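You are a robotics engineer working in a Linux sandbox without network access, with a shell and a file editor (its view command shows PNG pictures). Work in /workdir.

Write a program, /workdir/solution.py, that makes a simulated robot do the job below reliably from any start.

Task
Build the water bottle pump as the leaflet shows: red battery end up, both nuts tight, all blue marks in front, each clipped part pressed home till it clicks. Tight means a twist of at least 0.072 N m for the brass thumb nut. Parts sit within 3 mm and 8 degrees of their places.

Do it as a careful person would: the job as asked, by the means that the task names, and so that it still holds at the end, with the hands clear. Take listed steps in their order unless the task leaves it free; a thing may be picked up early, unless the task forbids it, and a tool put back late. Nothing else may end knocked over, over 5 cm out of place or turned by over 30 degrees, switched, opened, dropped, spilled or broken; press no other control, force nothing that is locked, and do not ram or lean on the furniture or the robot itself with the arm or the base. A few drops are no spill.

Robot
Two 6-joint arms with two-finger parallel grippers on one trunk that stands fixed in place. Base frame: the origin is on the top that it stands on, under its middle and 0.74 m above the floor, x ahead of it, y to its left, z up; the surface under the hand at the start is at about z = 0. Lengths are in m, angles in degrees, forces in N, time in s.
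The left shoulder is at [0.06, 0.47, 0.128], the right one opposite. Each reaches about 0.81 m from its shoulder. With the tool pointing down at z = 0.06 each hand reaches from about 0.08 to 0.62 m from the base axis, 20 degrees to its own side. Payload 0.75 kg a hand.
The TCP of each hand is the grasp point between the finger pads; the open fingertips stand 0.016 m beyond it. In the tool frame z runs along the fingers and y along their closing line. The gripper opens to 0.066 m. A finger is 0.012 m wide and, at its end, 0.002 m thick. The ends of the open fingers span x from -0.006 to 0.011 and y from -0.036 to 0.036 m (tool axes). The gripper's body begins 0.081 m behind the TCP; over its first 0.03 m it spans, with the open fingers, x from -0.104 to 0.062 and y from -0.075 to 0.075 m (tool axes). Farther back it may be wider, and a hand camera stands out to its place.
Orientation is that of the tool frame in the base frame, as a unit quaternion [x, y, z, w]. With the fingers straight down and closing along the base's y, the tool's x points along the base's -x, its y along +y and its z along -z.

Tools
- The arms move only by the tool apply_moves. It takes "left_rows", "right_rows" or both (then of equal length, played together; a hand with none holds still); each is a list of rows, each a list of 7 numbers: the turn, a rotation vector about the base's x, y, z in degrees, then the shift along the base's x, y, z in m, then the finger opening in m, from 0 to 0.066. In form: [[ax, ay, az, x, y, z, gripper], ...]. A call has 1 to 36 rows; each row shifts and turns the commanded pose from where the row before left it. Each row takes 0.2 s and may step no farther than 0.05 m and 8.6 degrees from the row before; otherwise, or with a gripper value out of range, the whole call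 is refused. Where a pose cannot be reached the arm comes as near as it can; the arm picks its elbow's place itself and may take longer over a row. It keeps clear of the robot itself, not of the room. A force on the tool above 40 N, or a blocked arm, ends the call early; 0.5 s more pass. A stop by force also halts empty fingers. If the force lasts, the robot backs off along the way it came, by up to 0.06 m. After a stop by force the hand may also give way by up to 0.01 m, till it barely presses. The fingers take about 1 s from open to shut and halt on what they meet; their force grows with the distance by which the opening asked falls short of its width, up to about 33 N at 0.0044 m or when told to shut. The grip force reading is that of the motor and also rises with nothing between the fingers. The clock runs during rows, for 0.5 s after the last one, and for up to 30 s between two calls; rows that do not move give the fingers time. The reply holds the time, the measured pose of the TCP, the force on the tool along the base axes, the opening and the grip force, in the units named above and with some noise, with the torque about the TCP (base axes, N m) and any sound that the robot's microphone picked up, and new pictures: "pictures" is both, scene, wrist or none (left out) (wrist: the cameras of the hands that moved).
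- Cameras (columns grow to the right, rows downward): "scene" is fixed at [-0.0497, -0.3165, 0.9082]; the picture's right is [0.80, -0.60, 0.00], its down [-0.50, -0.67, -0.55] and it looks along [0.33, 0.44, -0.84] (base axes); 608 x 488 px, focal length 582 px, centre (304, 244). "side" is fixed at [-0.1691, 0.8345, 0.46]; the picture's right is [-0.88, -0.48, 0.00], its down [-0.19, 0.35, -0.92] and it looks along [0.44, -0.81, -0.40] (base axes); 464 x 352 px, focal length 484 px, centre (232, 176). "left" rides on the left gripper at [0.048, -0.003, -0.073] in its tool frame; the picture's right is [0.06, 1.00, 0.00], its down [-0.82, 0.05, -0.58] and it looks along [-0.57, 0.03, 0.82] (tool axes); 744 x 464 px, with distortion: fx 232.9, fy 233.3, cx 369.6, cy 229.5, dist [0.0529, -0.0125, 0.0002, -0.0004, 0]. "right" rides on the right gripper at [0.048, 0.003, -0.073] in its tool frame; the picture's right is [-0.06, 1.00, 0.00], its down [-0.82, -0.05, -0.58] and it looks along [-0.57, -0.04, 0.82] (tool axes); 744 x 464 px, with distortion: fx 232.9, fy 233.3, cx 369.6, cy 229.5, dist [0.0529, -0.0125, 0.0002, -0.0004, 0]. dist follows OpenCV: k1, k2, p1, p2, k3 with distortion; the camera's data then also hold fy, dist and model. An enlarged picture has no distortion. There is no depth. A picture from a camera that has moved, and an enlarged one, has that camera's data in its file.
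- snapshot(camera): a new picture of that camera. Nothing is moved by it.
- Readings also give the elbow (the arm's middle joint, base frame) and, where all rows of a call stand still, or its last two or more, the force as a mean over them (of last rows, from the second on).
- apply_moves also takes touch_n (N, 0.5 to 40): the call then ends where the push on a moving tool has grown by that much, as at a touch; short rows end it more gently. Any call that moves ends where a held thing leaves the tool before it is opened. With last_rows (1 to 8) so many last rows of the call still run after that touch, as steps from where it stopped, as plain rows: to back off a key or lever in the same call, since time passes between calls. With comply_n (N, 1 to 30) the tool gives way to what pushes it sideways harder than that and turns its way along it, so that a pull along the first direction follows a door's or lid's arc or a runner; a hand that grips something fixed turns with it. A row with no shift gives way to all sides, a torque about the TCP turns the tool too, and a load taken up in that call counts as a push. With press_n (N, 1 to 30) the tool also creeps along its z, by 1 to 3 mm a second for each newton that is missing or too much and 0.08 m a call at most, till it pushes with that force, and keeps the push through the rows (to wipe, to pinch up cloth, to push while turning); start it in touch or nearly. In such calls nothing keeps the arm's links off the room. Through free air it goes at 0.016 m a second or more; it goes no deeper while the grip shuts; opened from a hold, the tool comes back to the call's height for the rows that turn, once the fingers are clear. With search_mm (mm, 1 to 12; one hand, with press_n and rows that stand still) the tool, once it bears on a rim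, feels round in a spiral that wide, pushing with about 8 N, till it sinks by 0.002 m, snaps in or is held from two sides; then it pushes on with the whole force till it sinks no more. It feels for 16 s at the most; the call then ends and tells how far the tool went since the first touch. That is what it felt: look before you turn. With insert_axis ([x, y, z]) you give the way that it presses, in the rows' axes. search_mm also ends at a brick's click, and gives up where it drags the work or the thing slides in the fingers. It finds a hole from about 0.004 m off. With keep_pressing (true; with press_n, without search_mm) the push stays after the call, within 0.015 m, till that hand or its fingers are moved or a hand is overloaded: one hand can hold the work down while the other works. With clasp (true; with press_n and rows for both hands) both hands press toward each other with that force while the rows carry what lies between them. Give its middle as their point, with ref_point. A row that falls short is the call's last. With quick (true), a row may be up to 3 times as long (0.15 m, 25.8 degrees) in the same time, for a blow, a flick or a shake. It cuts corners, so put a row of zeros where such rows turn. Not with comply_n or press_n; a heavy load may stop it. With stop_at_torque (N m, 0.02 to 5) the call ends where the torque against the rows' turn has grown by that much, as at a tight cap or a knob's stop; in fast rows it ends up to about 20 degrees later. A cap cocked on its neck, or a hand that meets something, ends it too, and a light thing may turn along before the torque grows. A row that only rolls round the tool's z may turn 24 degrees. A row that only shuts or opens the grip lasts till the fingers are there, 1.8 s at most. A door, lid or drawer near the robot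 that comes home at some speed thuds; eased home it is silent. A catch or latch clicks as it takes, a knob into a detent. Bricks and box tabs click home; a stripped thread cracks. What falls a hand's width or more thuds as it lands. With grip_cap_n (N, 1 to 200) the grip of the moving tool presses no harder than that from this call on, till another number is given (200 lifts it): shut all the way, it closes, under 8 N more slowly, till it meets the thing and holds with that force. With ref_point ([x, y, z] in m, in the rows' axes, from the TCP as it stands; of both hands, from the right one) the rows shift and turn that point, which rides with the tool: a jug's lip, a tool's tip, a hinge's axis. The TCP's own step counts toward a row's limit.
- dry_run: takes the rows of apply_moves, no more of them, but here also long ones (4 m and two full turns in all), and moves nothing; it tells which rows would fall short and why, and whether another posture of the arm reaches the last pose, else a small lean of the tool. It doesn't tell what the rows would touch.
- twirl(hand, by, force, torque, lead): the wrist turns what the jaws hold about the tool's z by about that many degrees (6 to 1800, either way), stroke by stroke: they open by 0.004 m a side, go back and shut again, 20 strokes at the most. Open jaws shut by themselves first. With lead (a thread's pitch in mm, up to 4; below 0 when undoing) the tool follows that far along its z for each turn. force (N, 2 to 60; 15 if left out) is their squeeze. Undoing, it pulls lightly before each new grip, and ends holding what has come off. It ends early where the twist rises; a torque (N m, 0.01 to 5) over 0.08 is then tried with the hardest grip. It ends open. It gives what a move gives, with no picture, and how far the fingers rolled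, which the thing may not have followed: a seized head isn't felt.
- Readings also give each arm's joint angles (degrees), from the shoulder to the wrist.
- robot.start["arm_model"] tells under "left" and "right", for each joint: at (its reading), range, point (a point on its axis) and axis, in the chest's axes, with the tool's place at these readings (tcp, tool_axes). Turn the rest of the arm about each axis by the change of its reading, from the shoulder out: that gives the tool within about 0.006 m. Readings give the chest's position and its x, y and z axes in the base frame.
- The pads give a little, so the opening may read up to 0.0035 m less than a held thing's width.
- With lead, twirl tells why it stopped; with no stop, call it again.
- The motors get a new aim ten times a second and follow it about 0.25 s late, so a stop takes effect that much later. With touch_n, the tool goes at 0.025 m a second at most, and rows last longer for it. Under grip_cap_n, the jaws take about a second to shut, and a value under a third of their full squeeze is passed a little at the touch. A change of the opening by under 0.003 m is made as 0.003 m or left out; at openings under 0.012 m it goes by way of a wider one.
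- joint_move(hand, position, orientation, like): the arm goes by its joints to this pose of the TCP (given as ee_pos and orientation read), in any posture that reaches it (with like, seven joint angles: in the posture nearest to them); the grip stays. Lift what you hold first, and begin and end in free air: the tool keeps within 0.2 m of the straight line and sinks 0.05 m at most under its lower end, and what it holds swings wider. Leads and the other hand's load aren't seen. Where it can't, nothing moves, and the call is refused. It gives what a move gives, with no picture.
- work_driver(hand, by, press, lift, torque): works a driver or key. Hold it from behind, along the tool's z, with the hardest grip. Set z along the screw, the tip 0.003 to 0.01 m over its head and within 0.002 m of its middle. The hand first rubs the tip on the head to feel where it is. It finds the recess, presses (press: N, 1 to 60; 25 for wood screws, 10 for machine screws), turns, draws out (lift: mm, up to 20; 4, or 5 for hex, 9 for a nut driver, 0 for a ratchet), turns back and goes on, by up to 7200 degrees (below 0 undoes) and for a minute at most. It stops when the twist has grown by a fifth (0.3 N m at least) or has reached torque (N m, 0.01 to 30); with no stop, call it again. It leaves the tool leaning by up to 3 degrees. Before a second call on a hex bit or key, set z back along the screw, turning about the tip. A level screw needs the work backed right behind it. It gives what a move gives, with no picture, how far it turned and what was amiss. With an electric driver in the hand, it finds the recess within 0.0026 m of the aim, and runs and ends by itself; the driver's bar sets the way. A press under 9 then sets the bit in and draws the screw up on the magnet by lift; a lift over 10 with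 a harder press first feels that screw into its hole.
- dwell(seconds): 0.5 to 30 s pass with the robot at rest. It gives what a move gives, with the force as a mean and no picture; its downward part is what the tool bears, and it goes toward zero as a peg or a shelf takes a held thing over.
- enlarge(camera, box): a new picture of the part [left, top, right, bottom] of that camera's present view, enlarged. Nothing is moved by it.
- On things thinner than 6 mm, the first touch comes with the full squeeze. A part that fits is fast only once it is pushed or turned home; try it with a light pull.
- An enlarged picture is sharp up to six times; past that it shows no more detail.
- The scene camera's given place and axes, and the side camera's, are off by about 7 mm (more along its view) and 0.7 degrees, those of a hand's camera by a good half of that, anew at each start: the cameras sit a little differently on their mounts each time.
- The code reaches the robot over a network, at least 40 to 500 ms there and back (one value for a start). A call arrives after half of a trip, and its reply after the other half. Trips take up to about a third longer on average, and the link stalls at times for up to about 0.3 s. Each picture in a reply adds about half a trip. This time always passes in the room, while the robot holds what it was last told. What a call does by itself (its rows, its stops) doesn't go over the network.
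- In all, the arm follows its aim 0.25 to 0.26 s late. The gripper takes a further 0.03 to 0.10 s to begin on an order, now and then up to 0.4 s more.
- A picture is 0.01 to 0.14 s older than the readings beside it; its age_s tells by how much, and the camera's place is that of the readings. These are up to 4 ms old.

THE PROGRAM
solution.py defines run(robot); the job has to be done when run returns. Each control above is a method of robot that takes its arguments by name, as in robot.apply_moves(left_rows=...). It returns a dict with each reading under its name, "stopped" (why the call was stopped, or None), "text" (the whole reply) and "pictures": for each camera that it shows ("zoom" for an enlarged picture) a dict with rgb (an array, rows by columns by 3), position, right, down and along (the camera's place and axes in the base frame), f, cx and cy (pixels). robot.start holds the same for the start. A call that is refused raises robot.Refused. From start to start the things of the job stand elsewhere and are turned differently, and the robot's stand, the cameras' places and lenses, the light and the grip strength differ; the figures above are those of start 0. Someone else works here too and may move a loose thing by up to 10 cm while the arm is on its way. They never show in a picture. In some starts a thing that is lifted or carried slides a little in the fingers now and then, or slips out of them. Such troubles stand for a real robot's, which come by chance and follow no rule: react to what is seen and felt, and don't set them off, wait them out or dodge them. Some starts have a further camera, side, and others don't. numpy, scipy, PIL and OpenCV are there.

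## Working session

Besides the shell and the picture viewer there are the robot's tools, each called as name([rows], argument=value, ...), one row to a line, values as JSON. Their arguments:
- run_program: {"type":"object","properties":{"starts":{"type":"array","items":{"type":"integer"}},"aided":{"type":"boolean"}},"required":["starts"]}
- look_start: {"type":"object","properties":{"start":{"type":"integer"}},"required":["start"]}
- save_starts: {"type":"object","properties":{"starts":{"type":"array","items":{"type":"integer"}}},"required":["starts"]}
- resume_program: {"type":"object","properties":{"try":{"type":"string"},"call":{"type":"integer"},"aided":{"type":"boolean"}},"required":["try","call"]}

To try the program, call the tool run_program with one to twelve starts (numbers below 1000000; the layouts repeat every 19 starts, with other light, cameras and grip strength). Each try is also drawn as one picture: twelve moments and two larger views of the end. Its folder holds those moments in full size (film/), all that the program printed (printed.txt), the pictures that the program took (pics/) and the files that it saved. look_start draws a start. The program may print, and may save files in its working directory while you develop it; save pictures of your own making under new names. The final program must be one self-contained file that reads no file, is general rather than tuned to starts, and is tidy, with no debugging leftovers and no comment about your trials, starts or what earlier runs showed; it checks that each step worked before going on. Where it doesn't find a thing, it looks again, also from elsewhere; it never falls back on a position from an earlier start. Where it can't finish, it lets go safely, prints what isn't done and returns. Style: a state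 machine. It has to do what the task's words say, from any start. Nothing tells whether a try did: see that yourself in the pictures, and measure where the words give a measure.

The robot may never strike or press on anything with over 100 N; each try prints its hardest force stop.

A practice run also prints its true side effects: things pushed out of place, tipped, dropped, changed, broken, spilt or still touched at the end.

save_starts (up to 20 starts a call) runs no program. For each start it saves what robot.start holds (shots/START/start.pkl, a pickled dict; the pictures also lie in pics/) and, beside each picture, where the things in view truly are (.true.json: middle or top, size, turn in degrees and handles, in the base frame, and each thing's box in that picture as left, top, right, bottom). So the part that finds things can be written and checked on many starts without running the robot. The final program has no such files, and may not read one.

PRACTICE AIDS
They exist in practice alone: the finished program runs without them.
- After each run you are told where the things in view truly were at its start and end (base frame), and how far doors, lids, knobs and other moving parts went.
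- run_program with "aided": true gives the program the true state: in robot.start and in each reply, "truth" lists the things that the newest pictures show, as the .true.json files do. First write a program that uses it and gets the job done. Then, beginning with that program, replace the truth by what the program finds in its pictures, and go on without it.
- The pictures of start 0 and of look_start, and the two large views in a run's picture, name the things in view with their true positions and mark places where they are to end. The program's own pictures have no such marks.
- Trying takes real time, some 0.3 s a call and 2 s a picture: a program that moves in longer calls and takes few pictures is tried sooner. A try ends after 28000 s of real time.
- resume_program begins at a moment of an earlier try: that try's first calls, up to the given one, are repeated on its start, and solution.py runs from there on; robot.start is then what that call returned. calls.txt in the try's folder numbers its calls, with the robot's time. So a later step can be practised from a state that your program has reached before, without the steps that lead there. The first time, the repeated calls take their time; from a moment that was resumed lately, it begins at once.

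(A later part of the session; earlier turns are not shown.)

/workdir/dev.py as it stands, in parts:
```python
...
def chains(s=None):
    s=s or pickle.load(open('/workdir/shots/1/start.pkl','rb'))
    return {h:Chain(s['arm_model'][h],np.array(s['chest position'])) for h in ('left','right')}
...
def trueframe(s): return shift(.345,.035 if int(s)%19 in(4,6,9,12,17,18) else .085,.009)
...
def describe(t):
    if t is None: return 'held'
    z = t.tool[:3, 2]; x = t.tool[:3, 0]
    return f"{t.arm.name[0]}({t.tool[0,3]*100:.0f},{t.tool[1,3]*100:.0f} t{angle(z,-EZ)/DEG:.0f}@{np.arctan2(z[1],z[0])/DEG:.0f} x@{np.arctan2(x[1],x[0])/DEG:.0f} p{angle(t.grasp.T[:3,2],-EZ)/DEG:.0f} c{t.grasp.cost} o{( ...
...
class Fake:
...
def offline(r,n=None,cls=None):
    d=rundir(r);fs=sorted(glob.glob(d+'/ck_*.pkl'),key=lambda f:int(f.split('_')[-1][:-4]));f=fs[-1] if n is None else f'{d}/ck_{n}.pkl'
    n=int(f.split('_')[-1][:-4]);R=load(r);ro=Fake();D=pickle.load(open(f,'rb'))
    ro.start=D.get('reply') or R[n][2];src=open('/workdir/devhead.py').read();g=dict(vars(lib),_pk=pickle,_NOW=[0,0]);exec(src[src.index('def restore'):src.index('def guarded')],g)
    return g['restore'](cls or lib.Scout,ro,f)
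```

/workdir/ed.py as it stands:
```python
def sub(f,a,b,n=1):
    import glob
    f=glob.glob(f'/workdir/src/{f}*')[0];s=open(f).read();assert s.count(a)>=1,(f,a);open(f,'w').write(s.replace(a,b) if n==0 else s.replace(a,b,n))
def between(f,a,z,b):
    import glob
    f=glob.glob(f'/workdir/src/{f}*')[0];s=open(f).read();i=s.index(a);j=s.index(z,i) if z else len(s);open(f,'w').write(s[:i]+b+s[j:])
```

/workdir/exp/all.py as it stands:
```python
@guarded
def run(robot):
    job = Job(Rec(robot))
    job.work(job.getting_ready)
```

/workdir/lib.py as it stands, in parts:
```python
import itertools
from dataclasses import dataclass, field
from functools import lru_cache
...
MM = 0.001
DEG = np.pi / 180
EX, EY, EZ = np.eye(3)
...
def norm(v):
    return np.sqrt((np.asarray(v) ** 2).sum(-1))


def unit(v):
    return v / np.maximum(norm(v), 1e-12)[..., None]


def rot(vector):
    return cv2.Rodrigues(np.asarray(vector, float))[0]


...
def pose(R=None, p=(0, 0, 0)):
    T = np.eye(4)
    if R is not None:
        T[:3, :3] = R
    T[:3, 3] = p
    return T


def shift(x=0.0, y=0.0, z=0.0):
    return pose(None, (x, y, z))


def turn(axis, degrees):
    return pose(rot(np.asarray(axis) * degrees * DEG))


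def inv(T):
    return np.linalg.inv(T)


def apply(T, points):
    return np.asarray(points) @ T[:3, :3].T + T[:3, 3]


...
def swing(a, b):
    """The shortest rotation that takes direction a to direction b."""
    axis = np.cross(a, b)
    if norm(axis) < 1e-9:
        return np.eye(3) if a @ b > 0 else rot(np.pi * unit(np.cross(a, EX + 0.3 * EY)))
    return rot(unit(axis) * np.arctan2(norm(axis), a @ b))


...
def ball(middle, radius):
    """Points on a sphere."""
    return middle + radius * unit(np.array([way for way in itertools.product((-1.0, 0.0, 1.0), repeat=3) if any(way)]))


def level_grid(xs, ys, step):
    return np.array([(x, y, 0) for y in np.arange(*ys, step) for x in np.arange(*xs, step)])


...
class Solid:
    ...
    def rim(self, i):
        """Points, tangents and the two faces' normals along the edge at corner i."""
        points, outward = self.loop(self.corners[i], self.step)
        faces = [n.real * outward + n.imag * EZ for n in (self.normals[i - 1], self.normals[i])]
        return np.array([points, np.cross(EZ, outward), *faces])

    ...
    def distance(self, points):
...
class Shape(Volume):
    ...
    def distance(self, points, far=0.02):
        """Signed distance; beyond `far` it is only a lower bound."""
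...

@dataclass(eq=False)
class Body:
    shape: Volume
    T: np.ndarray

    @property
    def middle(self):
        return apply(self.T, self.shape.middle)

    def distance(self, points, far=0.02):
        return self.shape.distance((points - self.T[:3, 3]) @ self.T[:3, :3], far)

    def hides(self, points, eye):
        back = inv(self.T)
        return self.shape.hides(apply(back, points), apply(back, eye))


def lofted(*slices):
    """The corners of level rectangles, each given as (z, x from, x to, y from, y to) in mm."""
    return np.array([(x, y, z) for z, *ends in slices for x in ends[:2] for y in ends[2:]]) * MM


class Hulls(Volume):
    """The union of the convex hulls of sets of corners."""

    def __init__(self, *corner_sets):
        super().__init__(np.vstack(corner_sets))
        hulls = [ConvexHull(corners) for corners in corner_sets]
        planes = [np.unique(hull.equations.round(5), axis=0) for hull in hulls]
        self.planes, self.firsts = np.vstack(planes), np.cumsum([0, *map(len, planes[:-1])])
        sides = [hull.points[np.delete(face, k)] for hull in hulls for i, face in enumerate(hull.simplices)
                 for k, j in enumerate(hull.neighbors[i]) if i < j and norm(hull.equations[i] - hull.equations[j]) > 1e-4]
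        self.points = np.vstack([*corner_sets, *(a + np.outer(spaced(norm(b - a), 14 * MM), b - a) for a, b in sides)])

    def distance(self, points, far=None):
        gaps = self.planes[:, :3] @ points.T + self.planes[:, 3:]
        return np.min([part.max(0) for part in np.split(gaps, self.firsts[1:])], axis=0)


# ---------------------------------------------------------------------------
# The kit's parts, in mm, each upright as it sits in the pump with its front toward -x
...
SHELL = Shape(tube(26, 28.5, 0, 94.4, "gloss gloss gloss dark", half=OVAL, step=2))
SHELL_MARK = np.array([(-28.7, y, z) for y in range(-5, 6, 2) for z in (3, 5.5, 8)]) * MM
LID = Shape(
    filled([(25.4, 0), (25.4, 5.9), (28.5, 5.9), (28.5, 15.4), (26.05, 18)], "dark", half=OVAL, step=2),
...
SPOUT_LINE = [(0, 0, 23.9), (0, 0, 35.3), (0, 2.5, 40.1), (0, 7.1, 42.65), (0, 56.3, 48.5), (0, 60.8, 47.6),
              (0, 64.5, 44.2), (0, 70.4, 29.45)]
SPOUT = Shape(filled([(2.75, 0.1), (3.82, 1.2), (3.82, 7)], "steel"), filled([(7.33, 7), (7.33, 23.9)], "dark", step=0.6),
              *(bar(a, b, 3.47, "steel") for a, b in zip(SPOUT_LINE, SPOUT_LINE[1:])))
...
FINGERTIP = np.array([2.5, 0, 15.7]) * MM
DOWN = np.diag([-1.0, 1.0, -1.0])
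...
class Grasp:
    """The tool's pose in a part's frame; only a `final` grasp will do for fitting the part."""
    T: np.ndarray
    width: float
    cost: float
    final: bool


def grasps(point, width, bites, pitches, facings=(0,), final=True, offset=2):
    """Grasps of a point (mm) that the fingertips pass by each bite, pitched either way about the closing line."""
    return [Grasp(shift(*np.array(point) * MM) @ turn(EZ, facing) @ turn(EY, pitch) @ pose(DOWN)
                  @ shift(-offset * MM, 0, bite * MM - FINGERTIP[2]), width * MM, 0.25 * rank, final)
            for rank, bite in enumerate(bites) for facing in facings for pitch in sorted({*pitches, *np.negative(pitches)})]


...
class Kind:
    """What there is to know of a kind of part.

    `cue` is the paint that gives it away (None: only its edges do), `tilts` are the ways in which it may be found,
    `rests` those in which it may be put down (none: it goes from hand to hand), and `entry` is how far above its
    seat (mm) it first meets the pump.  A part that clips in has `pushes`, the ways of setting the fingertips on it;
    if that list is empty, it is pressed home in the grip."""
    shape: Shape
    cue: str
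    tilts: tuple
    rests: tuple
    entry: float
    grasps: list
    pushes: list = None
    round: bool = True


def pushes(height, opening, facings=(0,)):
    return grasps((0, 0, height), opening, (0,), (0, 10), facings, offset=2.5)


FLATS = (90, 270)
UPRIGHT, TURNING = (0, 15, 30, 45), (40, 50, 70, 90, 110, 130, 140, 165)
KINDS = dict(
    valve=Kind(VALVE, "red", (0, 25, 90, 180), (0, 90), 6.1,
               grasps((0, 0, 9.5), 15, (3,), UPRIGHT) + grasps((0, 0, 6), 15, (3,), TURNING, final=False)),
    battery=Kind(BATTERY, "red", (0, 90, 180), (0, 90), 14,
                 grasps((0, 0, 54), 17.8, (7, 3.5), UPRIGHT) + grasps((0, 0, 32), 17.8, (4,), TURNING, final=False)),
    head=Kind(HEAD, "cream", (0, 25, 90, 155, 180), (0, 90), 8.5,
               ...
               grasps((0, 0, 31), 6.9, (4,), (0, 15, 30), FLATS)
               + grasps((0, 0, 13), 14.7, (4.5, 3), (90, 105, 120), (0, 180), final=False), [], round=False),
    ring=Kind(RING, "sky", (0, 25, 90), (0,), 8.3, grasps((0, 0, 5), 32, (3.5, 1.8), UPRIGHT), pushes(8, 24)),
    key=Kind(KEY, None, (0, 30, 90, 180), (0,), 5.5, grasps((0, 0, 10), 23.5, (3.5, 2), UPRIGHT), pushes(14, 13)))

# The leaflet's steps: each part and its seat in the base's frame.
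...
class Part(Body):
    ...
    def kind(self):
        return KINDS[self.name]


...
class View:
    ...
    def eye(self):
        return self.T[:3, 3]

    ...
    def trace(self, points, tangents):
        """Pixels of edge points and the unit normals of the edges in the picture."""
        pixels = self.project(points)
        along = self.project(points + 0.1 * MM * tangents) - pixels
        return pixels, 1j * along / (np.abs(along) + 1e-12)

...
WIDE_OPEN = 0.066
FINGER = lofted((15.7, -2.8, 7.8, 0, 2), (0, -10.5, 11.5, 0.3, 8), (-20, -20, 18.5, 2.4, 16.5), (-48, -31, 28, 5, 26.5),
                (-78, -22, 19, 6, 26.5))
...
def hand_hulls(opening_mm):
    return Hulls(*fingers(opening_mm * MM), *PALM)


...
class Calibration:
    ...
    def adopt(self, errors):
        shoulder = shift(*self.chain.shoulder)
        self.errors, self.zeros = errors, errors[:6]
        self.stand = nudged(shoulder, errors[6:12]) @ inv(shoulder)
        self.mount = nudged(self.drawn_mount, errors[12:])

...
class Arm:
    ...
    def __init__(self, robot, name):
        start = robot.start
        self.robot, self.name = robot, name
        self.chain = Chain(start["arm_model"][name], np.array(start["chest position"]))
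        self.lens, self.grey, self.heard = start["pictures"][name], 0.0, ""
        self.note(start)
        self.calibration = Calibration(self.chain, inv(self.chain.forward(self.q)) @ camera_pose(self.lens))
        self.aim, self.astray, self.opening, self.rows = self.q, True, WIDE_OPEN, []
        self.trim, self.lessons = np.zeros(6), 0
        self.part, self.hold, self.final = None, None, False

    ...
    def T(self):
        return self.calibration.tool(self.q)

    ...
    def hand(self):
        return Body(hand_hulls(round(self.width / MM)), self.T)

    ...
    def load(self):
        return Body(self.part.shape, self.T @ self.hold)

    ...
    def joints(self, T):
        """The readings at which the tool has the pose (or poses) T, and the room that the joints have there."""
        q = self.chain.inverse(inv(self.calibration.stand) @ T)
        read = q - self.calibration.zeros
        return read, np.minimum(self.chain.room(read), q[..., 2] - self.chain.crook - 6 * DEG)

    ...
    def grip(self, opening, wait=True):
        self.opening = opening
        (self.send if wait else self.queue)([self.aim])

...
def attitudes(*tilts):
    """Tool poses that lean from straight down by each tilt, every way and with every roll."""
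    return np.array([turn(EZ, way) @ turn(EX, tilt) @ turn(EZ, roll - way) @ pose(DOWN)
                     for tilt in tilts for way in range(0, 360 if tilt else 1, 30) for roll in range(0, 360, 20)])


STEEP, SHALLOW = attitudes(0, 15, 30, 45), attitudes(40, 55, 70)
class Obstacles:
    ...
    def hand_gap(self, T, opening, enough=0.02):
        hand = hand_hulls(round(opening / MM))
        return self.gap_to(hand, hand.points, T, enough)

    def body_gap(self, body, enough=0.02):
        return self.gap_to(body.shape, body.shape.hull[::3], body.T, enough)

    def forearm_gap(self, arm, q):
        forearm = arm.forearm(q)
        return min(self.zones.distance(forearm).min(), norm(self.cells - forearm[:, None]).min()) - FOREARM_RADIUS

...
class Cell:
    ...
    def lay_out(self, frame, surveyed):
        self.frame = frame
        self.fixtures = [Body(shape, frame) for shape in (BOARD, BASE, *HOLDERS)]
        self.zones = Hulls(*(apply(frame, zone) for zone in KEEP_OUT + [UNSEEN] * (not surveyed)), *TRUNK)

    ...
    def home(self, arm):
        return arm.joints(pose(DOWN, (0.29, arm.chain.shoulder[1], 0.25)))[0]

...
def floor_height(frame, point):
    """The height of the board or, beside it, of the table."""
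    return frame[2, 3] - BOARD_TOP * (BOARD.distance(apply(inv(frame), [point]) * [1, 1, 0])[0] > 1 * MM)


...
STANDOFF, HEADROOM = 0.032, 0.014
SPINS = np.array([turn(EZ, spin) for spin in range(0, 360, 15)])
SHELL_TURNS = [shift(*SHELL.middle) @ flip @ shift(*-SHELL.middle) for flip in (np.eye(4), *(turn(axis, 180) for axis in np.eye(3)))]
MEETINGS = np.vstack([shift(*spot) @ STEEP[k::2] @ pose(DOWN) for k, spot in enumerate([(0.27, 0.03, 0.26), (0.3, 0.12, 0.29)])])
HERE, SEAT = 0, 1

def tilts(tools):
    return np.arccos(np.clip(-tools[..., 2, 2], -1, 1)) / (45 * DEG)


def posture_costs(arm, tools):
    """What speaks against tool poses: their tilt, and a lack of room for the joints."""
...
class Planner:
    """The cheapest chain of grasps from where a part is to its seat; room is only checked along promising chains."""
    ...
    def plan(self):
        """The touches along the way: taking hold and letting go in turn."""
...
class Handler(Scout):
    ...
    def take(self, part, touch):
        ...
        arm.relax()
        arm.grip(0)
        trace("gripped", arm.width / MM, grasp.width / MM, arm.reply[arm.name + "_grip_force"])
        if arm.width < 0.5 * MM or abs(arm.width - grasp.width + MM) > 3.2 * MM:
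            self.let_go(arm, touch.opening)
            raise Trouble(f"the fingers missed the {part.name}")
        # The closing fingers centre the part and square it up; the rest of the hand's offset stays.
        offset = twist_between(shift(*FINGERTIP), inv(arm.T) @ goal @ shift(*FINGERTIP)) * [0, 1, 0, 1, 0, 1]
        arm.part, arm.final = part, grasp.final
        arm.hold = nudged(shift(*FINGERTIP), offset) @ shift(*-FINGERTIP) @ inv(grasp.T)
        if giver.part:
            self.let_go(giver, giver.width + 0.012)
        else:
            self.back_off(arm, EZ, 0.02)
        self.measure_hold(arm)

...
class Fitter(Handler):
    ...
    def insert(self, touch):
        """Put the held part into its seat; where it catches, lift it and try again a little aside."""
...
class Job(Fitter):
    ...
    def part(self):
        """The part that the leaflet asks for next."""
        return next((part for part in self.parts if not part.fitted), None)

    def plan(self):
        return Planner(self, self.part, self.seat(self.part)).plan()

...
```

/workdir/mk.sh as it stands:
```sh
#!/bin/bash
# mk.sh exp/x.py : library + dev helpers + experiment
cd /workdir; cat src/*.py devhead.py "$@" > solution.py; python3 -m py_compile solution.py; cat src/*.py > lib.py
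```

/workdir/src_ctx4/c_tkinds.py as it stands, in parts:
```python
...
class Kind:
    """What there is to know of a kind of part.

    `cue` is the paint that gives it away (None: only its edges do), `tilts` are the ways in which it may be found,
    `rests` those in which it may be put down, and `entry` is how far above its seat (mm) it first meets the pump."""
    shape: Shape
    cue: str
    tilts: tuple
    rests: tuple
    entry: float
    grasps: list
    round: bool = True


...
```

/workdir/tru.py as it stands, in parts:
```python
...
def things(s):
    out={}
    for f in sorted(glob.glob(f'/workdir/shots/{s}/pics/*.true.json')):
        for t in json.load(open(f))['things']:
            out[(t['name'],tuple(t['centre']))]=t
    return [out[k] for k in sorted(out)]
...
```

```bash
cd /workdir && export OMP_NUM_THREADS=1 OPENBLAS_NUM_THREADS=1; cat >> dev.py <<'E'
def truecell(s,cls=None,seed=None):
    from tru import things
    ro=Fake();ro.start=pickle.load(open('/workdir/shots/1/start.pkl','rb'));c=(cls or lib.Job)(ro);c.lay_out(trueframe(s),True)
    N={'board':'circuit'}
    for t in things(s):
        n=t['name'].split()[-1];n=N.get(n,n) if 'parts' not in t['name'] else ''
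        p=next((p for p in c.parts if p.name==n and p.T is None),None)
        if p:
            tl=t.get('tilt',0);tl=tl if tl>60 else 0
            p.T=shift(*t['centre'])@turn(EZ,t['yaw']+90)@turn(EY,-tl)@shift(*-p.shape.middle)
            if 5<t.get('tilt',0)<60: p.T[2,3]=.009
    for a in c.arms:
        if seed is not None: a.calibration.adopt(np.random.default_rng([seed,s,len(a.name)]).normal(size=18)*a.calibration.DOUBT*np.r_[np.ones(6)*.8,np.ones(6)*.4,np.zeros(6)])
        a.q=c.home(a)
    return c
E
cat > t7.py <<'E'
from dev import *
import lib,time
# t7.py names layouts(ints or RUN:start) ; env SEED
for r in sys.argv[2:]:
    c=offline(r,cls=lib.Job) if ':' in r else truecell(int(r),seed=int(os.environ['SEED']) if 'SEED' in os.environ else None)
    lib.trace=lambda *a:o.append(' '.join(str(round(x,2) if isinstance(x,float) else x) for x in a[2:]))
    for a in c.arms: a.q=c.home(a)
    for p in c.parts:
        t=time.process_time();o=[]
        if (sys.argv[1]=='all' or p.name in sys.argv[1]) and p.T is not None:
            try:
                P=Planner(c,p,c.frame@p.seat);P.plan()
            except Trouble as e:
                o.append('NO WAY')
                if hasattr(P,'shove'):
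                    try: P.shove();o[1:]=o[-1:]
                    except Trouble: o[1:]=['NO SHOVE']
            print(r,p.name,round(time.process_time()-t,1),*o)
        p.T=c.frame@p.seat
E
python3 - <<'E'
from ed import *
between('c_t',"    shell=Kind(","    lid=Kind",'''    shell=Kind(SHELL, "dark", (0, -90), (0, 180), 85,
               grasps((0, 0, 82), 57, (7,), (0, 15, 30), FLATS) + grasps((0, 0, 14), 57, (7,), (135, 150), FLATS, final=False)
               + pinches((30, 10, -5.5), (38, 8, -7), (46, 6, -8), (-46, 9, -7), (-54, 7, -8)),
               pushes(94.4, 64, (56, 124, 236, 304)), round=False, passed=True),
''')
E
python3 - <<'E'
from dev import *
F=FINGER[FINGER[:,1]<7.9*MM][:, [0,2]]/MM
poly=np.array([(7.8,15.7),(11.5,0),(18.5,-20),(28,-48),(-31,-48),(-20,-20),(-10.5,0),(-2.8,15.7)])
pts=np.vstack([np.linspace(a,b,200) for a,b in zip(poly,np.roll(poly,-1,0))])
for p in (-54,-46,-38,-30,30,38,46,54):
    g=grasps((0,0,0),3.5,(0,),(p,),offset=2.5)[p>0]
    P=apply(g.T,np.c_[pts[:,0],0*pts[:,0],pts[:,1]]*MM)/MM
    print(p,'xtool_z',g.T[2,0].round(2),end=' ')
    for S in (20,24):
        for d in np.arange(0,15,.1):
            x=P[P[:,2]<d,0]
            if np.ptp(x)>S: break
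        c=(x.max()+x.min())/2
        print(f'| S{S} depth {d:.1f} x {-c:.1f} deep {d-P[:,2].min():.1f} mid {d-P[abs(P[:,0]-c)<.3,2].min():.1f}',end=' ')
    print()
E
```

```text
-54 xtool_z -0.81 | S20 depth 2.2 x 8.6 deep 6.5 mid 4.3 | S24 depth 3.1 x 9.8 deep 7.4 mid 4.7 
-46 xtool_z -0.72 | S20 depth 3.8 x 6.4 deep 7.6 mid 6.2 | S24 depth 5.8 x 8.4 deep 9.6 mid 7.0 
-38 xtool_z -0.62 | S20 depth 6.2 x 5.9 deep 9.5 mid 8.3 | S24 depth 8.9 x 7.9 deep 12.2 mid 9.4 
-30 xtool_z -0.5 | S20 depth 8.9 x 5.4 deep 11.5 mid 11.0 | S24 depth 12.4 x 7.4 deep 15.0 mid 12.3 
30 xtool_z 0.5 | S20 depth 4.7 x -5.5 deep 7.3 mid 7.0 | S24 depth 7.4 x -7.4 deep 10.1 mid 8.3 
38 xtool_z 0.62 | S20 depth 2.8 x -6.6 deep 6.1 mid 5.0 | S24 depth 4.4 x -7.9 deep 7.7 mid 6.0 
46 xtool_z 0.72 | S20 depth 1.2 x -9.0 deep 5.0 mid 3.4 | S24 depth 2.2 x -10.1 deep 6.0 mid 4.0 
54 xtool_z 0.81 | S20 depth 0.0 x -13.6 deep 4.3 mid 2.5 | S24 depth 0.0 x -13.6 deep 4.3 mid 2.5 
```

```bash
cd /workdir && export OMP_NUM_THREADS=1 OPENBLAS_NUM_THREADS=1; python3 - <<'E'
from ed import *
between('c_t',"    shell=Kind(","    lid=Kind",'''    shell=Kind(SHELL, "dark", (0, -90), (0, 180), 85,
               grasps((0, 0, 82), 57, (7,), UPRIGHT, FLATS) + grasps((0, 0, 14), 57, (7,), (135, 150), FLATS, final=False)
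               + pinches((-40, 7.5, 7.4), (30, -7, 6.7), (-46, 7.9, 5.3), (38, -7.6, 4), (-54, 9.5, 3), (46, -9.8, 2.4)),
               pushes(94.4, 64, (56, 124, 236, 304)), round=False, passed=True),
''')
sub('c_t',"final=False), [], round=False),","final=False), [], round=False, passed=True),")
sub('c_t','''@dataclass(eq=False)
class Kind:''','''def pinches(*settings):
    """Grasps of the shell's wall at its round sides, each by its pitch and the fingertips' x and depth (mm).

    They go only so deep that the inner finger, which widens toward its root, stays clear of the rim."""
    return [Grasp(way_round @ shift(0, 44.5 * MM, SHELL.high[2]) @ turn(EZ, facing) @ shift(x * MM, 0, -depth * MM)
                  @ turn(EY, pitch) @ pose(DOWN) @ shift(*-FINGERTIP), 5 * MM, 0.12 * rank, False)
            for rank, (pitch, x, depth) in enumerate(settings) for facing in (0, 180) for way_round in SHELL_TURNS]


@dataclass(eq=False)
class Kind:''')
sub('c_t','''    `rests` those in which it may be put down (none: it goes from hand to hand), and `entry` is how far above its
    seat (mm) it first meets the pump.  A part that clips in has `pushes`, the ways of setting the fingertips on it;
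    if that list is empty, it is pressed home in the grip."""''','''    `rests` those in which it may be put down, and `entry` is how far above its seat (mm) it first meets the pump.
    A part that clips in has `pushes`, the ways of setting the fingertips on it; if that list is empty, it is pressed
    home in the grip.  Some parts can be `passed` from hand to hand."""''')
sub('c_t',"    round: bool = True\n","    round: bool = True\n    passed: bool = False\n")
sub('c_t',"    final: bool\n",'''    final: bool

    @property
    def is_pinch(self):
        return self.width < 5.5 * MM
''')
L='SHELL_TURNS = [shift(*SHELL.middle) @ flip @ shift(*-SHELL.middle) for flip in (np.eye(4), *(turn(axis, 180) for axis in np.eye(3)))]\n'
sub('h_',L,'')
sub('c_p','LID = Shape(','SHELL_TURNS = shift(*SHELL.middle) @ np.array([np.eye(4), *(turn(axis, 180) for axis in np.eye(3))]) @ shift(*-SHELL.middle)\nLID = Shape(')
between('h_',"MEETINGS =","HERE, SEAT",'''MEETINGS = np.vstack([shift(*spot) @ attitudes(0, 20, 40, 65, 90)[k::2] @ pose(DOWN)
                      for k, spot in enumerate([(0.27, 0.03, 0.28), (0.3, 0.12, 0.31)])])
SHOVES = np.arange(0.025, 0.12, 0.015)
''')
between('h_',"@dataclass\nclass Touch",None,'''@dataclass
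class Touch:
    """A hand on a part whose pose is T, and how wide the hand opens there."""
    arm: Arm
    grasp: Grasp
    T: np.ndarray
    at_seat: bool = False
    in_air: bool = False
    opening: float = 0.0

    @property
    def tool(self):
        return self.T @ self.grasp.T


class Planner:
    """The cheapest chain of grasps from where a part is to its seat; room is only checked along promising chains.

    Costs are kept for each station (a pose of the part), pair (an arm with a grasp) and spin (a symmetry of the part)."""

    REGRASP = 0.9

    def __init__(self, cell, part, seat):
        self.cell, self.part, self.obstacles = cell, part, cell.obstacles([part])
        holder = next((arm for arm in cell.arms if arm.part is part), None)
        grounded = [holder.load.T if holder else part.T, seat, *self.rests()]
        self.stations = np.array([*grounded, *(MEETINGS @ shift(*-part.shape.middle) if part.kind.passed else ())])
        self.in_air = np.arange(len(self.stations)) >= len(grounded)
        self.spins = SPINS if part.kind.round else SHELL_TURNS[:1 + (part.name == "shell" and not part.mark_seen)]
        self.grasps = ([replace(holder.grasp, T=inv(holder.hold), cost=0)] if holder else []) + part.kind.grasps
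        self.pairs = list(itertools.product(cell.arms, self.grasps))
        self.teams = np.array([2 * cell.arms.index(arm) + grasp.final for arm, grasp in self.pairs])
        self.costs, self.checked = self.rough_costs(np.arange(len(self.stations))), {}
        if holder:
            held = cell.arms.index(holder) * len(self.grasps)
            self.costs[HERE], self.costs[:, len(self.grasps) - held] = np.inf, np.inf
            self.costs[HERE, held, 0], self.checked[HERE, held, 0] = 0, None

    def rests(self):
        """Poses in which the part could be put down at a few free spots."""
        frame, shape, spots = self.cell.frame, self.part.shape, []
        grid = apply(frame, level_grid((-0.21, 0.08), (-0.24, 0.25), 0.015))
        gaps = norm((grid[:, None] - self.obstacles.cells)[..., :2]).min(1)
        stretch = np.max([norm((grid - arm.chain.shoulder)[:, :2]) for arm in self.cell.arms], axis=0)
        for spot in grid[np.argsort(0.4 * stretch - np.minimum(gaps, shape.radius + 0.04) + 0.3 * np.abs(grid[:, 0] - 0.25))]:
            heights = {floor_height(frame, point) for point in ball(spot, 0.5 * shape.radius + 0.008)}
            if len(heights) == 1 and all(norm(spot - other) > 0.06 for other in spots):
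                spots.append(np.r_[spot[:2], heights.pop()])
            if len(spots) == 7:
                break
        for tilt in self.part.kind.rests:
            for yaw in range(0, 1 if self.part.kind.round and tilt == 0 else 360, 20):
                T = turn(EZ, yaw) @ turn(EY, tilt) @ shift(*-shape.middle)
                T = shift(z=-apply(T, shape.hull)[:, 2].min()) @ T
                yield from (shift(*spot) @ T for spot in spots)

    def rough_costs(self, stations):
        """The costs at some stations before the room round the hand is checked."""
        holds, costs, final, pinch = map(np.array, zip(*((grasp.T, grasp.cost, grasp.final, grasp.is_pinch) for grasp in self.grasps)))
        tools = self.stations[stations, None, None] @ self.spins @ holds[:, None]
        barred = np.outer(stations == SEAT, ~final) | np.outer(self.in_air[stations], pinch)
        costs = np.where(barred, np.inf, costs)[..., None] + (stations == SEAT)[:, None, None] * tilts(tools) ** 2
        return np.hstack([costs + posture_costs(arm, tools) for arm in self.cell.arms])

    def extra_cost(self, touch):
        """What the lack of room round a touch adds to its cost; this also chooses its opening."""
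        arm, tool, obstacles = touch.arm, touch.tool, self.obstacles
        back, up = (0.02, HEADROOM + self.part.kind.entry * MM) if touch.at_seat else (STANDOFF, STANDOFF)
        way = np.array([shift(z=2 * MM) @ tool, *(T for t in (0.5, 1) for T in (tool @ shift(z=-t * back), shift(z=t * up) @ tool))])
        q, room = arm.joints(way)
        if room.min() < 2 * DEG or obstacles.forearm_gap(arm, q[0]) < 0:
            return np.inf
        best = np.inf
        for margin in np.array([3] if touch.at_seat else [7, 4.5, 2.5]) * MM:
            opening = float(np.clip(touch.grasp.width + 2 * margin, 0.013, WIDE_OPEN))
            margin = (opening - touch.grasp.width) / 2
            if 2 * np.exp(-margin / (2 * MM)) < best and obstacles.hand_gap(tool, opening, MM) > 0:
                gaps = np.array([obstacles.hand_gap(T, opening, 0.012) for T in way])
                cost = 2 * np.exp(-min(margin, gaps[0] + MM, *gaps[1:]) / (2 * MM)) + 0.2 * np.exp(-gaps / (5 * MM)).sum()
                if gaps.min() > 0.7 * MM and cost < best:
                    best, touch.opening = cost, opening
        return max(0, best - (0.5 if touch.at_seat else 0.15))

    def is_free(self, T):
        return self.obstacles.body_gap(Body(self.part.shape, shift(z=4 * MM) @ T), 4 * MM) > 3.5 * MM

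    def check(self, station, pair, spin):
        touch = Touch(*self.pairs[pair], self.stations[station] @ self.spins[spin], station == SEAT, self.in_air[station])
        self.checked[station, pair, spin] = touch
        if station > SEAT and not self.is_free(touch.T):
            self.costs[station] = np.inf
        else:
            self.costs[station, pair, spin] += self.extra_cost(touch)

    def cheapest(self):
        """The cost of the cheapest chain, and the stations and pairs along it.

        In the air a part can only go to the opposite team: to the other arm, with a grasp at its other end."""
        edges = self.costs.min(2)
        to_go, steps = edges[SEAT], []
        for _ in range(3):
            offers = edges + to_go
            onward = np.array([offers[:, self.teams == 3 - team].min(1, initial=np.inf) for team in range(4)]).T
            via = edges + np.where(self.in_air[:, None], onward[:, self.teams], onward.min(1)[:, None]) + self.REGRASP
            via[HERE], via[SEAT] = np.inf, edges[SEAT]
            to_go = via.min(0)
            steps.insert(0, (via, offers))
        pair = (edges[HERE] + to_go).argmin()
        cost, chain = edges[HERE, pair] + to_go[pair], [(HERE, pair)]
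        for via, offers in steps:
            station = via[:, pair].argmin()
            if station == SEAT:
                break
            chain.append((station, pair))
            pair = np.where(self.in_air[station] & (self.teams + self.teams[pair] != 3), np.inf, offers[station]).argmin()
            chain.append((station, pair))
        return cost, chain + [(SEAT, pair)]

    def plan(self):
        """The cost and the touches along the way, taking hold and letting go in turn; none if there is no way."""
        while True:
            cost, chain = self.cheapest()
            if np.isinf(cost):
                return cost, []
            keys = [(station, pair, self.costs[station, pair].argmin()) for station, pair in chain]
            unchecked = [key for key in keys if key not in self.checked]
            if not unchecked:
                return cost, [self.checked[key] for key in keys]
            for key in unchecked:
                self.check(*key)
                if np.isinf(self.costs[key]):
                    break

    def cost_from(self, T):
        self.stations[HERE] = T
        self.costs[HERE] = self.rough_costs(np.array([HERE]))[0]
        self.checked = {key: touch for key, touch in self.checked.items() if key[0] != HERE}
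        return self.plan()[0]

    def pusher(self, way, length):
        """A touch behind the part from which the fingertips can push it along a way, or None."""
        start, points = self.part.T, apply(self.part.T, self.part.shape.points)
        rear = points[np.argmin(points @ way + 3 * norm(np.cross(points - points.mean(0), way)))]
        tools = shift(*rear) @ STEEP[STEEP[:, :3, 2] @ way > -0.1] @ shift(*-FINGERTIP)
        moves = np.array([shift(*mark * way) for mark in np.linspace(length, -0.02, 5)])
        choices = [(cost, arm, tool) for arm in self.cell.arms
                   for cost, tool in zip(posture_costs(arm, moves[:, None] @ tools).max(0), tools) if cost < 1]
        for _, arm, tool in sorted(choices, key=lambda choice: choice[0] - choice[2][:3, 2] @ way):
            touches = [Touch(arm, Grasp(inv(start) @ tool, 0, 0, False), move @ start) for move in moves]
            if all(self.extra_cost(touch) < 1.2 for touch in touches):
                if Body(hand_hulls(14), touches[-1].tool).distance(points).min() > 4 * MM:
                    return touches[-1]
        return None

    def shove(self, limit):
        """The touch and the move that best push the part to where its way on costs less than a limit, or None."""
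        start, moves = self.part.T, []
        level = max(start[:3, 1:3].T * [1, 1, 0], key=norm)
        for quarter, slant in itertools.product(range(4), (0, -20, 20)):
            way = rot(EZ * (90 * quarter + slant) * DEG) @ unit(level)
            for length in itertools.takewhile(lambda length: self.is_free(shift(*length * way) @ start), SHOVES):
                drop = np.ptp([floor_height(self.cell.frame, self.part.middle + t * way) for t in (0, length)])
                cost = self.cost_from(shift(*length * way) @ start) + 4 * length + 0.01 * abs(slant) + 60 * drop
                if cost < limit:
                    moves.append((cost, way, length))
        for cost, way, length in sorted(moves, key=lambda move: move[0])[:12]:
            if touch := self.pusher(way, length):
                trace("shove", self.part.name, cost, length * way / MM, describe(touch))
                return touch, length * way
        return None
''')
sub('a_',"import dataclass, field","import dataclass, replace")
sub('e_',"self.part, self.hold, self.final = None, None, False","self.part, self.hold, self.grasp = None, None, None")
sub('i_',"arm.part, arm.final = part, grasp.final","arm.part, arm.grasp = part, grasp")
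E
cat > t7.py <<'E'
from dev import *
import lib,time
# t7.py names layouts(ints or RUN:start) ; env SEED
for r in sys.argv[2:]:
    c=offline(r,cls=lib.Job) if ':' in r else truecell(int(r),seed=int(os.environ['SEED']) if 'SEED' in os.environ else None)
    lib.trace=lambda *a:o.append(' '.join(str(round(x,2) if isinstance(x,float) else x) for x in a[2:]))
    for a in c.arms: a.q=c.home(a)
    for p in c.parts:
        t=time.process_time();o=[]
        if (sys.argv[1]=='all' or p.name in sys.argv[1]) and p.T is not None:
            P=Planner(c,p,c.frame@p.seat);cost,ts=P.plan()
            o=[round(cost,2),*map(describe,ts)]
            if cost>float(os.environ.get('LIM',99)):
                o.append('\n      SHOVE');P.shove(cost-1)
            if cost>float(os.environ.get('MIN',0)): print(r,p.name,round(time.process_time()-t,1),*o)
        p.T=c.frame@p.seat
E
./mk.sh exp/all.py; python3 t7.py shell $(seq 0 18)
```

```text
0 shell 6.6 2.18 r(37,-1 t50@18 x@18 p40 c0.0 o7.0) r(28,5 t40@120 x@-60 p40 c0.0 o7.0) l(24,2 t0@0 x@30 p0 c0.0 o4.5) l(34,8 t0@0 x@90 p0 c0.0 o3.0)
1 shell 17.1 inf 
      SHOVE 2.43 [ -9.74 -69.32   0.  ] l(46,12 t45@-90 x@76 p96 c0 o7.0)
2 shell 2.6 2.28 r(38,-4 t60@62 x@-118 p30 c0.12 o7.0) r(28,3 t30@100 x@100 p30 c0.12 o7.0) l(24,2 t0@0 x@10 p0 c0.0 o4.5) l(34,8 t0@0 x@90 p0 c0.0 o3.0)
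3 shell 3.7 2.12 r(45,-8 t60@79 x@-101 p150 c0.12 o7.0) r(20,6 t30@120 x@120 p150 c0.12 o7.0) l(24,8 t0@0 x@30 p0 c0.0 o4.5) l(34,8 t0@0 x@90 p0 c0.0 o3.0)
4 shell 8.2 inf 
      SHOVE 2.29 [ 4.18 39.78  0.  ] r(42,0 t45@90 x@-31 p86 c0 o7.0)
5 shell 5.0 2.46 r(35,-7 t50@-7 x@-7 p140 c0.0 o7.0) r(20,6 t40@120 x@-60 p140 c0.0 o7.0) l(24,8 t0@0 x@30 p0 c0.0 o4.5) l(34,8 t0@0 x@90 p0 c0.0 o3.0)
6 shell 3.0 2.4 l(48,-5 t44@-78 x@-78 p46 c0.24 o7.0) l(20,1 t46@-120 x@60 p46 c0.24 o7.0) l(24,-1 t0@0 x@-30 p0 c0.0 o4.5) l(34,4 t0@0 x@-90 p0 c0.0 o3.0)
7 shell 13.1 inf 
      SHOVE 2.77 [-10.45 -99.45   0.  ] l(46,19 t15@-90 x@-80 p94 c0 o7.0)
8 shell 14.1 inf 
      SHOVE 2.48 [ 7.41 84.68  0.  ] r(44,-0 t45@90 x@104 p86 c0 o7.0)
9 shell 2.0 2.78 r(41,-15 t36@94 x@94 p54 c0.48 o7.0) r(17,9 t54@120 x@-60 p54 c0.48 o7.0) l(14,7 t0@0 x@-150 p0 c0.0 o4.5) l(34,4 t0@0 x@-90 p0 c0.0 o3.0)
10 shell 12.6 inf 
      SHOVE 1.95 [22.66 10.57  0.  ] r(35,-9 t45@-0 x@-97 p107 c0 o7.0)
11 shell 2.3 2.45 l(43,20 t60@-28 x@152 p30 c0.12 o7.0) l(21,8 t30@-140 x@-140 p30 c0.12 o7.0) l(24,4 t0@0 x@130 p0 c0.0 o4.5) l(34,8 t0@0 x@90 p0 c0.0 o3.0)
12 shell 2.5 3.9 l(48,-7 t36@-88 x@-88 p54 c0.48 o7.0) l(20,1 t54@-120 x@60 p54 c0.48 o7.0) l(24,-1 t0@0 x@-30 p0 c0.0 o4.5) l(34,4 t0@0 x@-90 p0 c0.0 o3.0)
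13 shell 2.3 2.76 r(39,-9 t36@92 x@92 p54 c0.48 o7.0) r(28,5 t54@120 x@-60 p54 c0.48 o7.0) l(24,2 t0@0 x@30 p0 c0.0 o4.5) l(34,8 t0@0 x@90 p0 c0.0 o3.0)
14 shell 4.8 2.21 r(35,-6 t50@-8 x@-8 p140 c0.0 o7.0) r(20,6 t40@120 x@-60 p140 c0.0 o7.0) l(24,8 t0@0 x@30 p0 c0.0 o4.5) l(34,8 t0@0 x@90 p0 c0.0 o3.0)
15 shell 0.4 0.95 r(37,-16 t30@-3 x@-3 p30 c0.0 o4.5) r(34,8 t30@90 x@90 p30 c0.0 o3.0)
16 shell 8.5 inf 
      SHOVE 2.38 [15.75 68.21  0.  ] r(42,1 t45@90 x@-31 p81 c0 o7.0)
17 shell 3.3 inf 
      SHOVE 3.02 [11.03 38.45  0.  ] r(43,-5 t45@90 x@-31 p115 c0 o7.0)
18 shell 8.9 inf 
      SHOVE 2.33 [  2.61 -24.86   0.  ] l(45,6 t45@-90 x@31 p86 c0 o7.0)
```

```bash
cd /workdir && export OMP_NUM_THREADS=1 OPENBLAS_NUM_THREADS=1; python3 - <<'E'
from ed import *
sub('h_',"""                drop = np.ptp([floor_height(self.cell.frame, self.part.middle + t * way) for t in (0, length)])
""","""                drop = np.ptp([floor_height(self.cell.frame, point) for point in (middle, *ball(middle + length * way, 0.01))])
""")
sub('h_',"        start, moves = self.part.T, []\n","        start, middle, moves = self.part.T, self.part.middle, []\n")
E
./mk.sh exp/all.py; python3 t7.py spout $(seq 0 18);  MIN=1.2 python3 t7.py lid,ring,key $(seq 0 18)
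```

```text
0 spout 0.5 inf 
      SHOVE 2.05 [  -2.01 -114.98    0.  ] r(47,-18 t30@-60 x@97 p115 c0 o6.5)
1 spout 0.1 1.65 r(47,-16 t0@82 x@-8 p90 c0.0 o7.0) r(24,1 t51@103 x@-90 p90 c0.0 o7.0) l(24,4 t40@-90 x@8 p0 c0.0 o7.0) l(34,11 t0@0 x@90 p0 c0.0 o3.0)
2 spout 0.2 inf 
      SHOVE
3 spout 0.2 1.67 r(37,-10 t11@-128 x@-128 p90 c0.0 o7.0) r(24,1 t51@103 x@-90 p90 c0.0 o7.0) l(24,4 t40@-90 x@8 p0 c0.0 o7.0) l(34,11 t0@0 x@90 p0 c0.0 o3.0)
4 spout 0.2 2.02 r(45,-12 t0@51 x@-39 p90 c0.0 o4.5) r(24,1 t51@103 x@-90 p90 c0.0 o7.0) l(24,4 t40@-90 x@-172 p0 c0.0 o7.0) l(34,6 t0@0 x@-90 p0 c0.0 o3.0)
5 spout 0.2 1.78 r(41,-12 t4@-150 x@-150 p90 c0.0 o7.0) r(24,1 t51@103 x@-90 p90 c0.0 o7.0) l(24,4 t40@-90 x@8 p0 c0.0 o7.0) l(34,11 t0@0 x@90 p0 c0.0 o3.0)
6 spout 0.6 inf 
      SHOVE 1.76 [-24.26  -6.05   0.  ] r(45,-18 t15@-150 x@-41 p97 c0 o6.5)
7 spout 0.1 inf 
      SHOVE
8 spout 0.1 1.66 r(42,-12 t9@-60 x@-60 p90 c0.0 o7.0) r(24,1 t51@103 x@-90 p90 c0.0 o7.0) l(24,4 t40@-90 x@8 p0 c0.0 o7.0) l(34,11 t0@0 x@90 p0 c0.0 o3.0)
9 spout 0.2 2.76 r(45,-16 t6@41 x@-139 p105 c0.25 o7.0) r(23,3 t40@60 x@-120 p105 c0.25 o7.0) l(25,6 t65@-120 x@150 p0 c0.0 o7.0) l(34,6 t0@0 x@-90 p0 c0.0 o3.0)
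10 spout 0.2 1.88 r(35,-17 t5@52 x@-128 p105 c0.0 o7.0) r(23,3 t40@60 x@-120 p105 c0.0 o7.0) l(25,6 t65@-120 x@150 p0 c0.0 o7.0) l(34,11 t0@0 x@-90 p0 c0.0 o3.0)
11 spout 0.1 1.78 r(45,-16 t3@130 x@130 p90 c0.0 o7.0) r(24,1 t51@103 x@-90 p90 c0.0 o7.0) l(24,4 t40@-90 x@8 p0 c0.0 o7.0) l(34,11 t0@0 x@90 p0 c0.0 o3.0)
12 spout 0.2 1.82 r(35,-23 t12@-81 x@-81 p90 c0.0 o4.5) r(24,1 t51@103 x@-90 p90 c0.0 o7.0) l(24,4 t40@-90 x@-172 p0 c0.0 o7.0) l(34,6 t0@0 x@-90 p0 c0.0 o3.0)
13 spout 0.3 inf 
      SHOVE 1.54 [-108.06   39.33    0.  ] r(42,-19 t45@150 x@-16 p45 c0 o7.0)
14 spout 0.2 1.99 r(41,-12 t0@-46 x@-136 p90 c0.0 o4.5) r(24,1 t51@103 x@-90 p90 c0.0 o7.0) l(24,4 t40@-90 x@8 p0 c0.0 o7.0) l(34,11 t0@0 x@90 p0 c0.0 o3.0)
15 spout 0.5 inf 
      SHOVE
16 spout 0.3 inf 
      SHOVE
17 spout 0.2 1.68 r(41,-12 t11@-62 x@118 p90 c0.0 o7.0) r(24,1 t51@103 x@90 p90 c0.0 o7.0) l(24,4 t40@-90 x@-172 p0 c0.0 o7.0) l(34,6 t0@0 x@-90 p0 c0.0 o3.0)
18 spout 0.2 1.66 r(43,-16 t11@-24 x@-24 p90 c0.0 o7.0) r(24,1 t51@103 x@-90 p90 c0.0 o7.0) l(24,4 t40@-90 x@-172 p0 c0.0 o7.0) l(34,6 t0@0 x@-90 p0 c0.0 o3.0)
0 ring 1.3 1.7 r(32,-16 t30@-27 x@-27 p30 c0.25 o7.0) r(34,6 t30@90 x@90 p30 c0.25 o3.0)
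2 ring 1.2 1.7 r(34,-17 t30@-30 x@-30 p30 c0.25 o7.0) r(34,6 t30@90 x@90 p30 c0.25 o3.0)
7 ring 1.3 1.69 r(33,-31 t30@133 x@133 p30 c0.25 o7.0) r(34,6 t30@90 x@90 p30 c0.25 o3.0)
8 ring 1.2 1.69 r(34,-29 t30@139 x@139 p30 c0.25 o7.0) r(34,6 t30@90 x@90 p30 c0.25 o3.0)
11 lid 0.6 1.65 r(13,-12 t0@0 x@133 p0 c0.0 o4.5) r(24,-1 t0@0 x@170 p0 c0.0 o4.5) l(24,-0 t0@0 x@-10 p0 c0.0 o4.5) l(34,8 t0@0 x@90 p0 c0.0 o3.0)
11 ring 1.4 1.69 r(29,-16 t30@140 x@140 p30 c0.25 o7.0) r(34,6 t30@90 x@90 p30 c0.25 o3.0)
13 ring 1.4 1.7 r(34,-12 t30@-28 x@-28 p30 c0.25 o7.0) r(34,6 t30@90 x@90 p30 c0.25 o3.0)
14 ring 1.3 1.69 r(28,-16 t30@146 x@146 p30 c0.25 o7.0) r(34,6 t30@90 x@90 p30 c0.25 o3.0)
16 ring 1.0 1.43 r(35,-23 t30@97 x@-83 p30 c0.0 o4.5) r(34,7 t30@30 x@-150 p30 c0.0 o3.0)
17 lid 1.0 1.7 r(32,-9 t0@0 x@-149 p0 c0.0 o4.5) r(24,0 t0@0 x@10 p0 c0.0 o4.5) l(24,0 t0@0 x@10 p0 c0.0 o4.5) l(34,3 t0@0 x@90 p0 c0.0 o3.0)
```

```bash
cd /workdir && export OMP_NUM_THREADS=1 OPENBLAS_NUM_THREADS=1; python3 - <<'E'
from ed import *
between('c_t',"def grasps(","def pinches",'''def grasps(point, width, bites, pitches, facings=(0,), final=True, offset=2, axis=EZ):
    """Grasps of a point (mm) on an axis that the fingertips pass by each bite, pitched either way about the closing line."""
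    return [Grasp(pose(swing(EZ, axis), np.array(point) * MM) @ turn(EZ, facing) @ turn(EY, pitch) @ pose(DOWN)
                  @ shift(-offset * MM, 0, bite * MM - FINGERTIP[2]), width * MM, 0.25 * rank, final)
            for rank, bite in enumerate(bites) for facing in facings for pitch in sorted({*pitches, *np.negative(pitches)})]


''')
sub('c_t',"(90, 105, 120), (0, 180), final=False), []",'''(90, 105, 120), (0, 180), final=False)
               + [grasp for point in np.linspace(*SPOUT_LINE[3:5], 5)[2:4]
                  for grasp in grasps(point, 6.9, (4, 2.8, 1.6), (55, 75), (0, 180), final=False, axis=SPOUT_ARM)],
               []''')
sub('c_p',"SPOUT = Shape","SPOUT_ARM = unit(np.subtract(SPOUT_LINE[4], SPOUT_LINE[3]))\nSPOUT = Shape")
E
./mk.sh exp/all.py; python3 - <<'E'
from dev import *
for k in ('spout','shell'):
    G=KINDS[k].grasps;F=[g for g in G if g.final]
    print(k,[tuple(np.round(g.T[1,[0,2]],1).tolist()) for g in F])
    for g in G:
        if not g.final and not g.is_pinch and g.cost==0 and (g.T[0,2]>0 or k=='shell'):
            A=Body(hand_hulls(round(g.width/MM+8)),g.T);out=[]
            for f in F:
                d=[]
                for b in (0,.015,.03):
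                    B=Body(hand_hulls(min(66,round(f.width/MM+14))),f.T@shift(z=-b))
                    d.append(min(A.distance(apply(B.T,B.shape.points)).min(),B.distance(apply(A.T,A.shape.points)).min()))
                out.append(round(min(d)/MM))
            print((apply(g.T,FINGERTIP)/MM).round(),g.T[:3,2].round(1),g.T[:3,0].round(1),out,'self',round(A.distance(KINDS[k].shape.hull).min()/MM,1))
E
python3 t7.py spout 0 2 6 7 9 13 15 16 14:7 14:9
```

```text
spout [(-0.9, 0.5), (-1.0, 0.3), (-1.0, 0.0), (-1.0, -0.3), (-0.9, -0.5), (0.9, -0.5), (1.0, -0.3), (1.0, 0.0), (1.0, 0.3), (0.9, 0.5)]
[ 4.  0. 15.] [0.9 0.  0.5] [ 0.5  0.  -0.9] [9, 7, 8, 8, 10, 9, 7, 8, 8, 10] self 4.3
[ 4.  0. 14.] [1.  0.  0.3] [ 0.3  0.  -1. ] [6, 7, 6, 7, 6, 6, 7, 6, 7, 6] self 4.3
[ 4.  0. 13.] [ 1.  0. -0.] [-0.  0. -1.] [4, 5, 5, 4, 3, 4, 5, 5, 4, 3] self 4.3
[ 4. -0. 14.] [ 1. -0. -0.] [ 0. -0.  1.] [6, 7, 7, 7, 6, 6, 7, 7, 7, 6] self 4.3
[ 4. -0. 15.] [ 1.  -0.   0.3] [-0.3  0.   1. ] [9, 9, 8, 10, 9, 9, 9, 8, 10, 9] self 4.3
[ 4. -0. 16.] [ 0.9 -0.   0.5] [-0.5  0.   0.9] [10, 9, 9, 10, 10, 10, 9, 9, 10, 10] self 4.3
[ 4. 30. 45.] [ 1.  -0.3 -0. ] [-0.3 -1.  -0.1] [18, 7, 0, -7, -9, -8, -4, 3, 13, 19] self 4.3
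[ 3. 29. 45.] [ 0.8 -0.6 -0.1] [-0.6 -0.8 -0.1] [19, 13, 6, -6, -16, -12, 1, 11, 17, 20] self 4.3
[ 4. 30. 45.] [ 0.8 -0.6 -0.1] [0.6 0.8 0.1] [20, 14, 4, -6, -16, -12, -1, 9, 17, 20] self 4.3
[ 4. 31. 46.] [ 1.  -0.3 -0. ] [0.3 1.  0.1] [13, 5, -3, -7, -8, -8, -7, 2, 9, 17] self 4.3
[ 4. 42. 47.] [ 1.  -0.3 -0. ] [-0.3 -1.  -0.1] [30, 16, 5, -3, -9, -7, 2, 9, 24, 31] self 3.9
[ 3. 41. 47.] [ 0.8 -0.6 -0.1] [-0.6 -0.8 -0.1] [27, 23, 14, 0, -15, -7, 7, 21, 26, 27] self 0.8
[ 4. 42. 47.] [ 0.8 -0.6 -0.1] [0.6 0.8 0.1] [30, 25, 12, 0, -15, -7, 6, 19, 26, 30] self 2.7
[ 4. 43. 47.] [ 1.  -0.3 -0. ] [0.3 1.  0.1] [21, 11, 5, -3, -7, -7, -1, 9, 15, 28] self 4.3
shell [(-0.7, 0.7), (-0.9, 0.5), (-1.0, 0.3), (-1.0, 0.0), (-1.0, -0.3), (-0.9, -0.5), (-0.7, -0.7), (0.7, -0.7), (0.9, -0.5), (1.0, -0.3), (1.0, 0.0), (1.0, 0.3), (0.9, 0.5), (0.7, 0.7)]
[ 0.  4. 20.] [0.  0.5 0.9] [ 0.   0.9 -0.5] [44, 43, 44, 46, 45, 45, 44, 44, 45, 45, 46, 44, 44, 45] self 3.9
[ 0.  5. 19.] [0.  0.7 0.7] [ 0.   0.7 -0.7] [45, 44, 50, 49, 48, 44, 50, 45, 44, 48, 48, 50, 45, 36] self 3.9
[-0. -5. 19.] [-0.  -0.7  0.7] [0.  0.7 0.7] [45, 44, 44, 44, 45, 44, 45, 44, 44, 45, 44, 44, 44, 45] self 3.9
[-0. -3. 20.] [-0.  -0.5  0.9] [0.  0.9 0.5] [44, 45, 44, 43, 44, 43, 44, 44, 43, 43, 43, 44, 45, 44] self 3.9
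[-0. -4. 20.] [-0.  -0.5  0.9] [-0.  -0.9 -0.5] [44, 45, 45, 46, 44, 44, 45, 44, 43, 44, 46, 45, 45, 44] self 3.9
[-0. -5. 19.] [-0.  -0.7  0.7] [-0.  -0.7 -0.7] [45, 44, 48, 48, 50, 45, 36, 45, 44, 50, 49, 48, 44, 50] self 3.9
[ 0.  5. 19.] [0.  0.7 0.7] [-0.  -0.7  0.7] [44, 44, 45, 44, 44, 44, 45, 45, 44, 44, 44, 45, 44, 45] self 3.9
[ 0.  3. 20.] [0.  0.5 0.9] [-0.  -0.9  0.5] [44, 43, 43, 43, 44, 45, 44, 44, 45, 44, 43, 44, 43, 44] self 3.9
0 spout 0.3 2.61 r(46,-21 t15@6 x@6 p88 c0.25 o7.0) r(27,3 t48@113 x@-150 p88 c0.25 o7.0) l(24,3 t40@-60 x@-166 p0 c0.0 o7.0) l(34,11 t0@0 x@-90 p0 c0.0 o3.0)
2 spout 0.2 inf 
      SHOVE
6 spout 1.0 inf 
      SHOVE 1.76 [-24.26  -6.05   0.  ] r(45,-18 t15@-150 x@-41 p97 c0 o6.5)
7 spout 0.2 3.64 r(45,-16 t20@-143 x@88 p88 c0.5 o7.0) r(27,3 t50@80 x@-14 p88 c0.5 o7.0) l(25,5 t40@-120 x@150 p0 c0.0 o7.0) l(34,11 t0@0 x@-90 p0 c0.0 o3.0)
9 spout 0.3 2.76 r(45,-16 t6@41 x@-139 p105 c0.25 o7.0) r(23,3 t40@60 x@-120 p105 c0.25 o7.0) l(25,6 t65@-120 x@150 p0 c0.0 o7.0) l(34,6 t0@0 x@-90 p0 c0.0 o3.0)
13 spout 0.5 inf 
      SHOVE 1.54 [-108.06   39.33    0.  ] r(42,-19 t45@150 x@-16 p45 c0 o7.0)
15 spout 0.6 inf 
      SHOVE
16 spout 0.8 inf 
      SHOVE
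14:7 spout 0.6 inf 
      SHOVE 2.39 [ 12.95 -84.01   0.  ] r(46,-11 t30@-60 x@120 p57 c0 o7.0)
14:9 spout 0.3 inf 
      SHOVE
```

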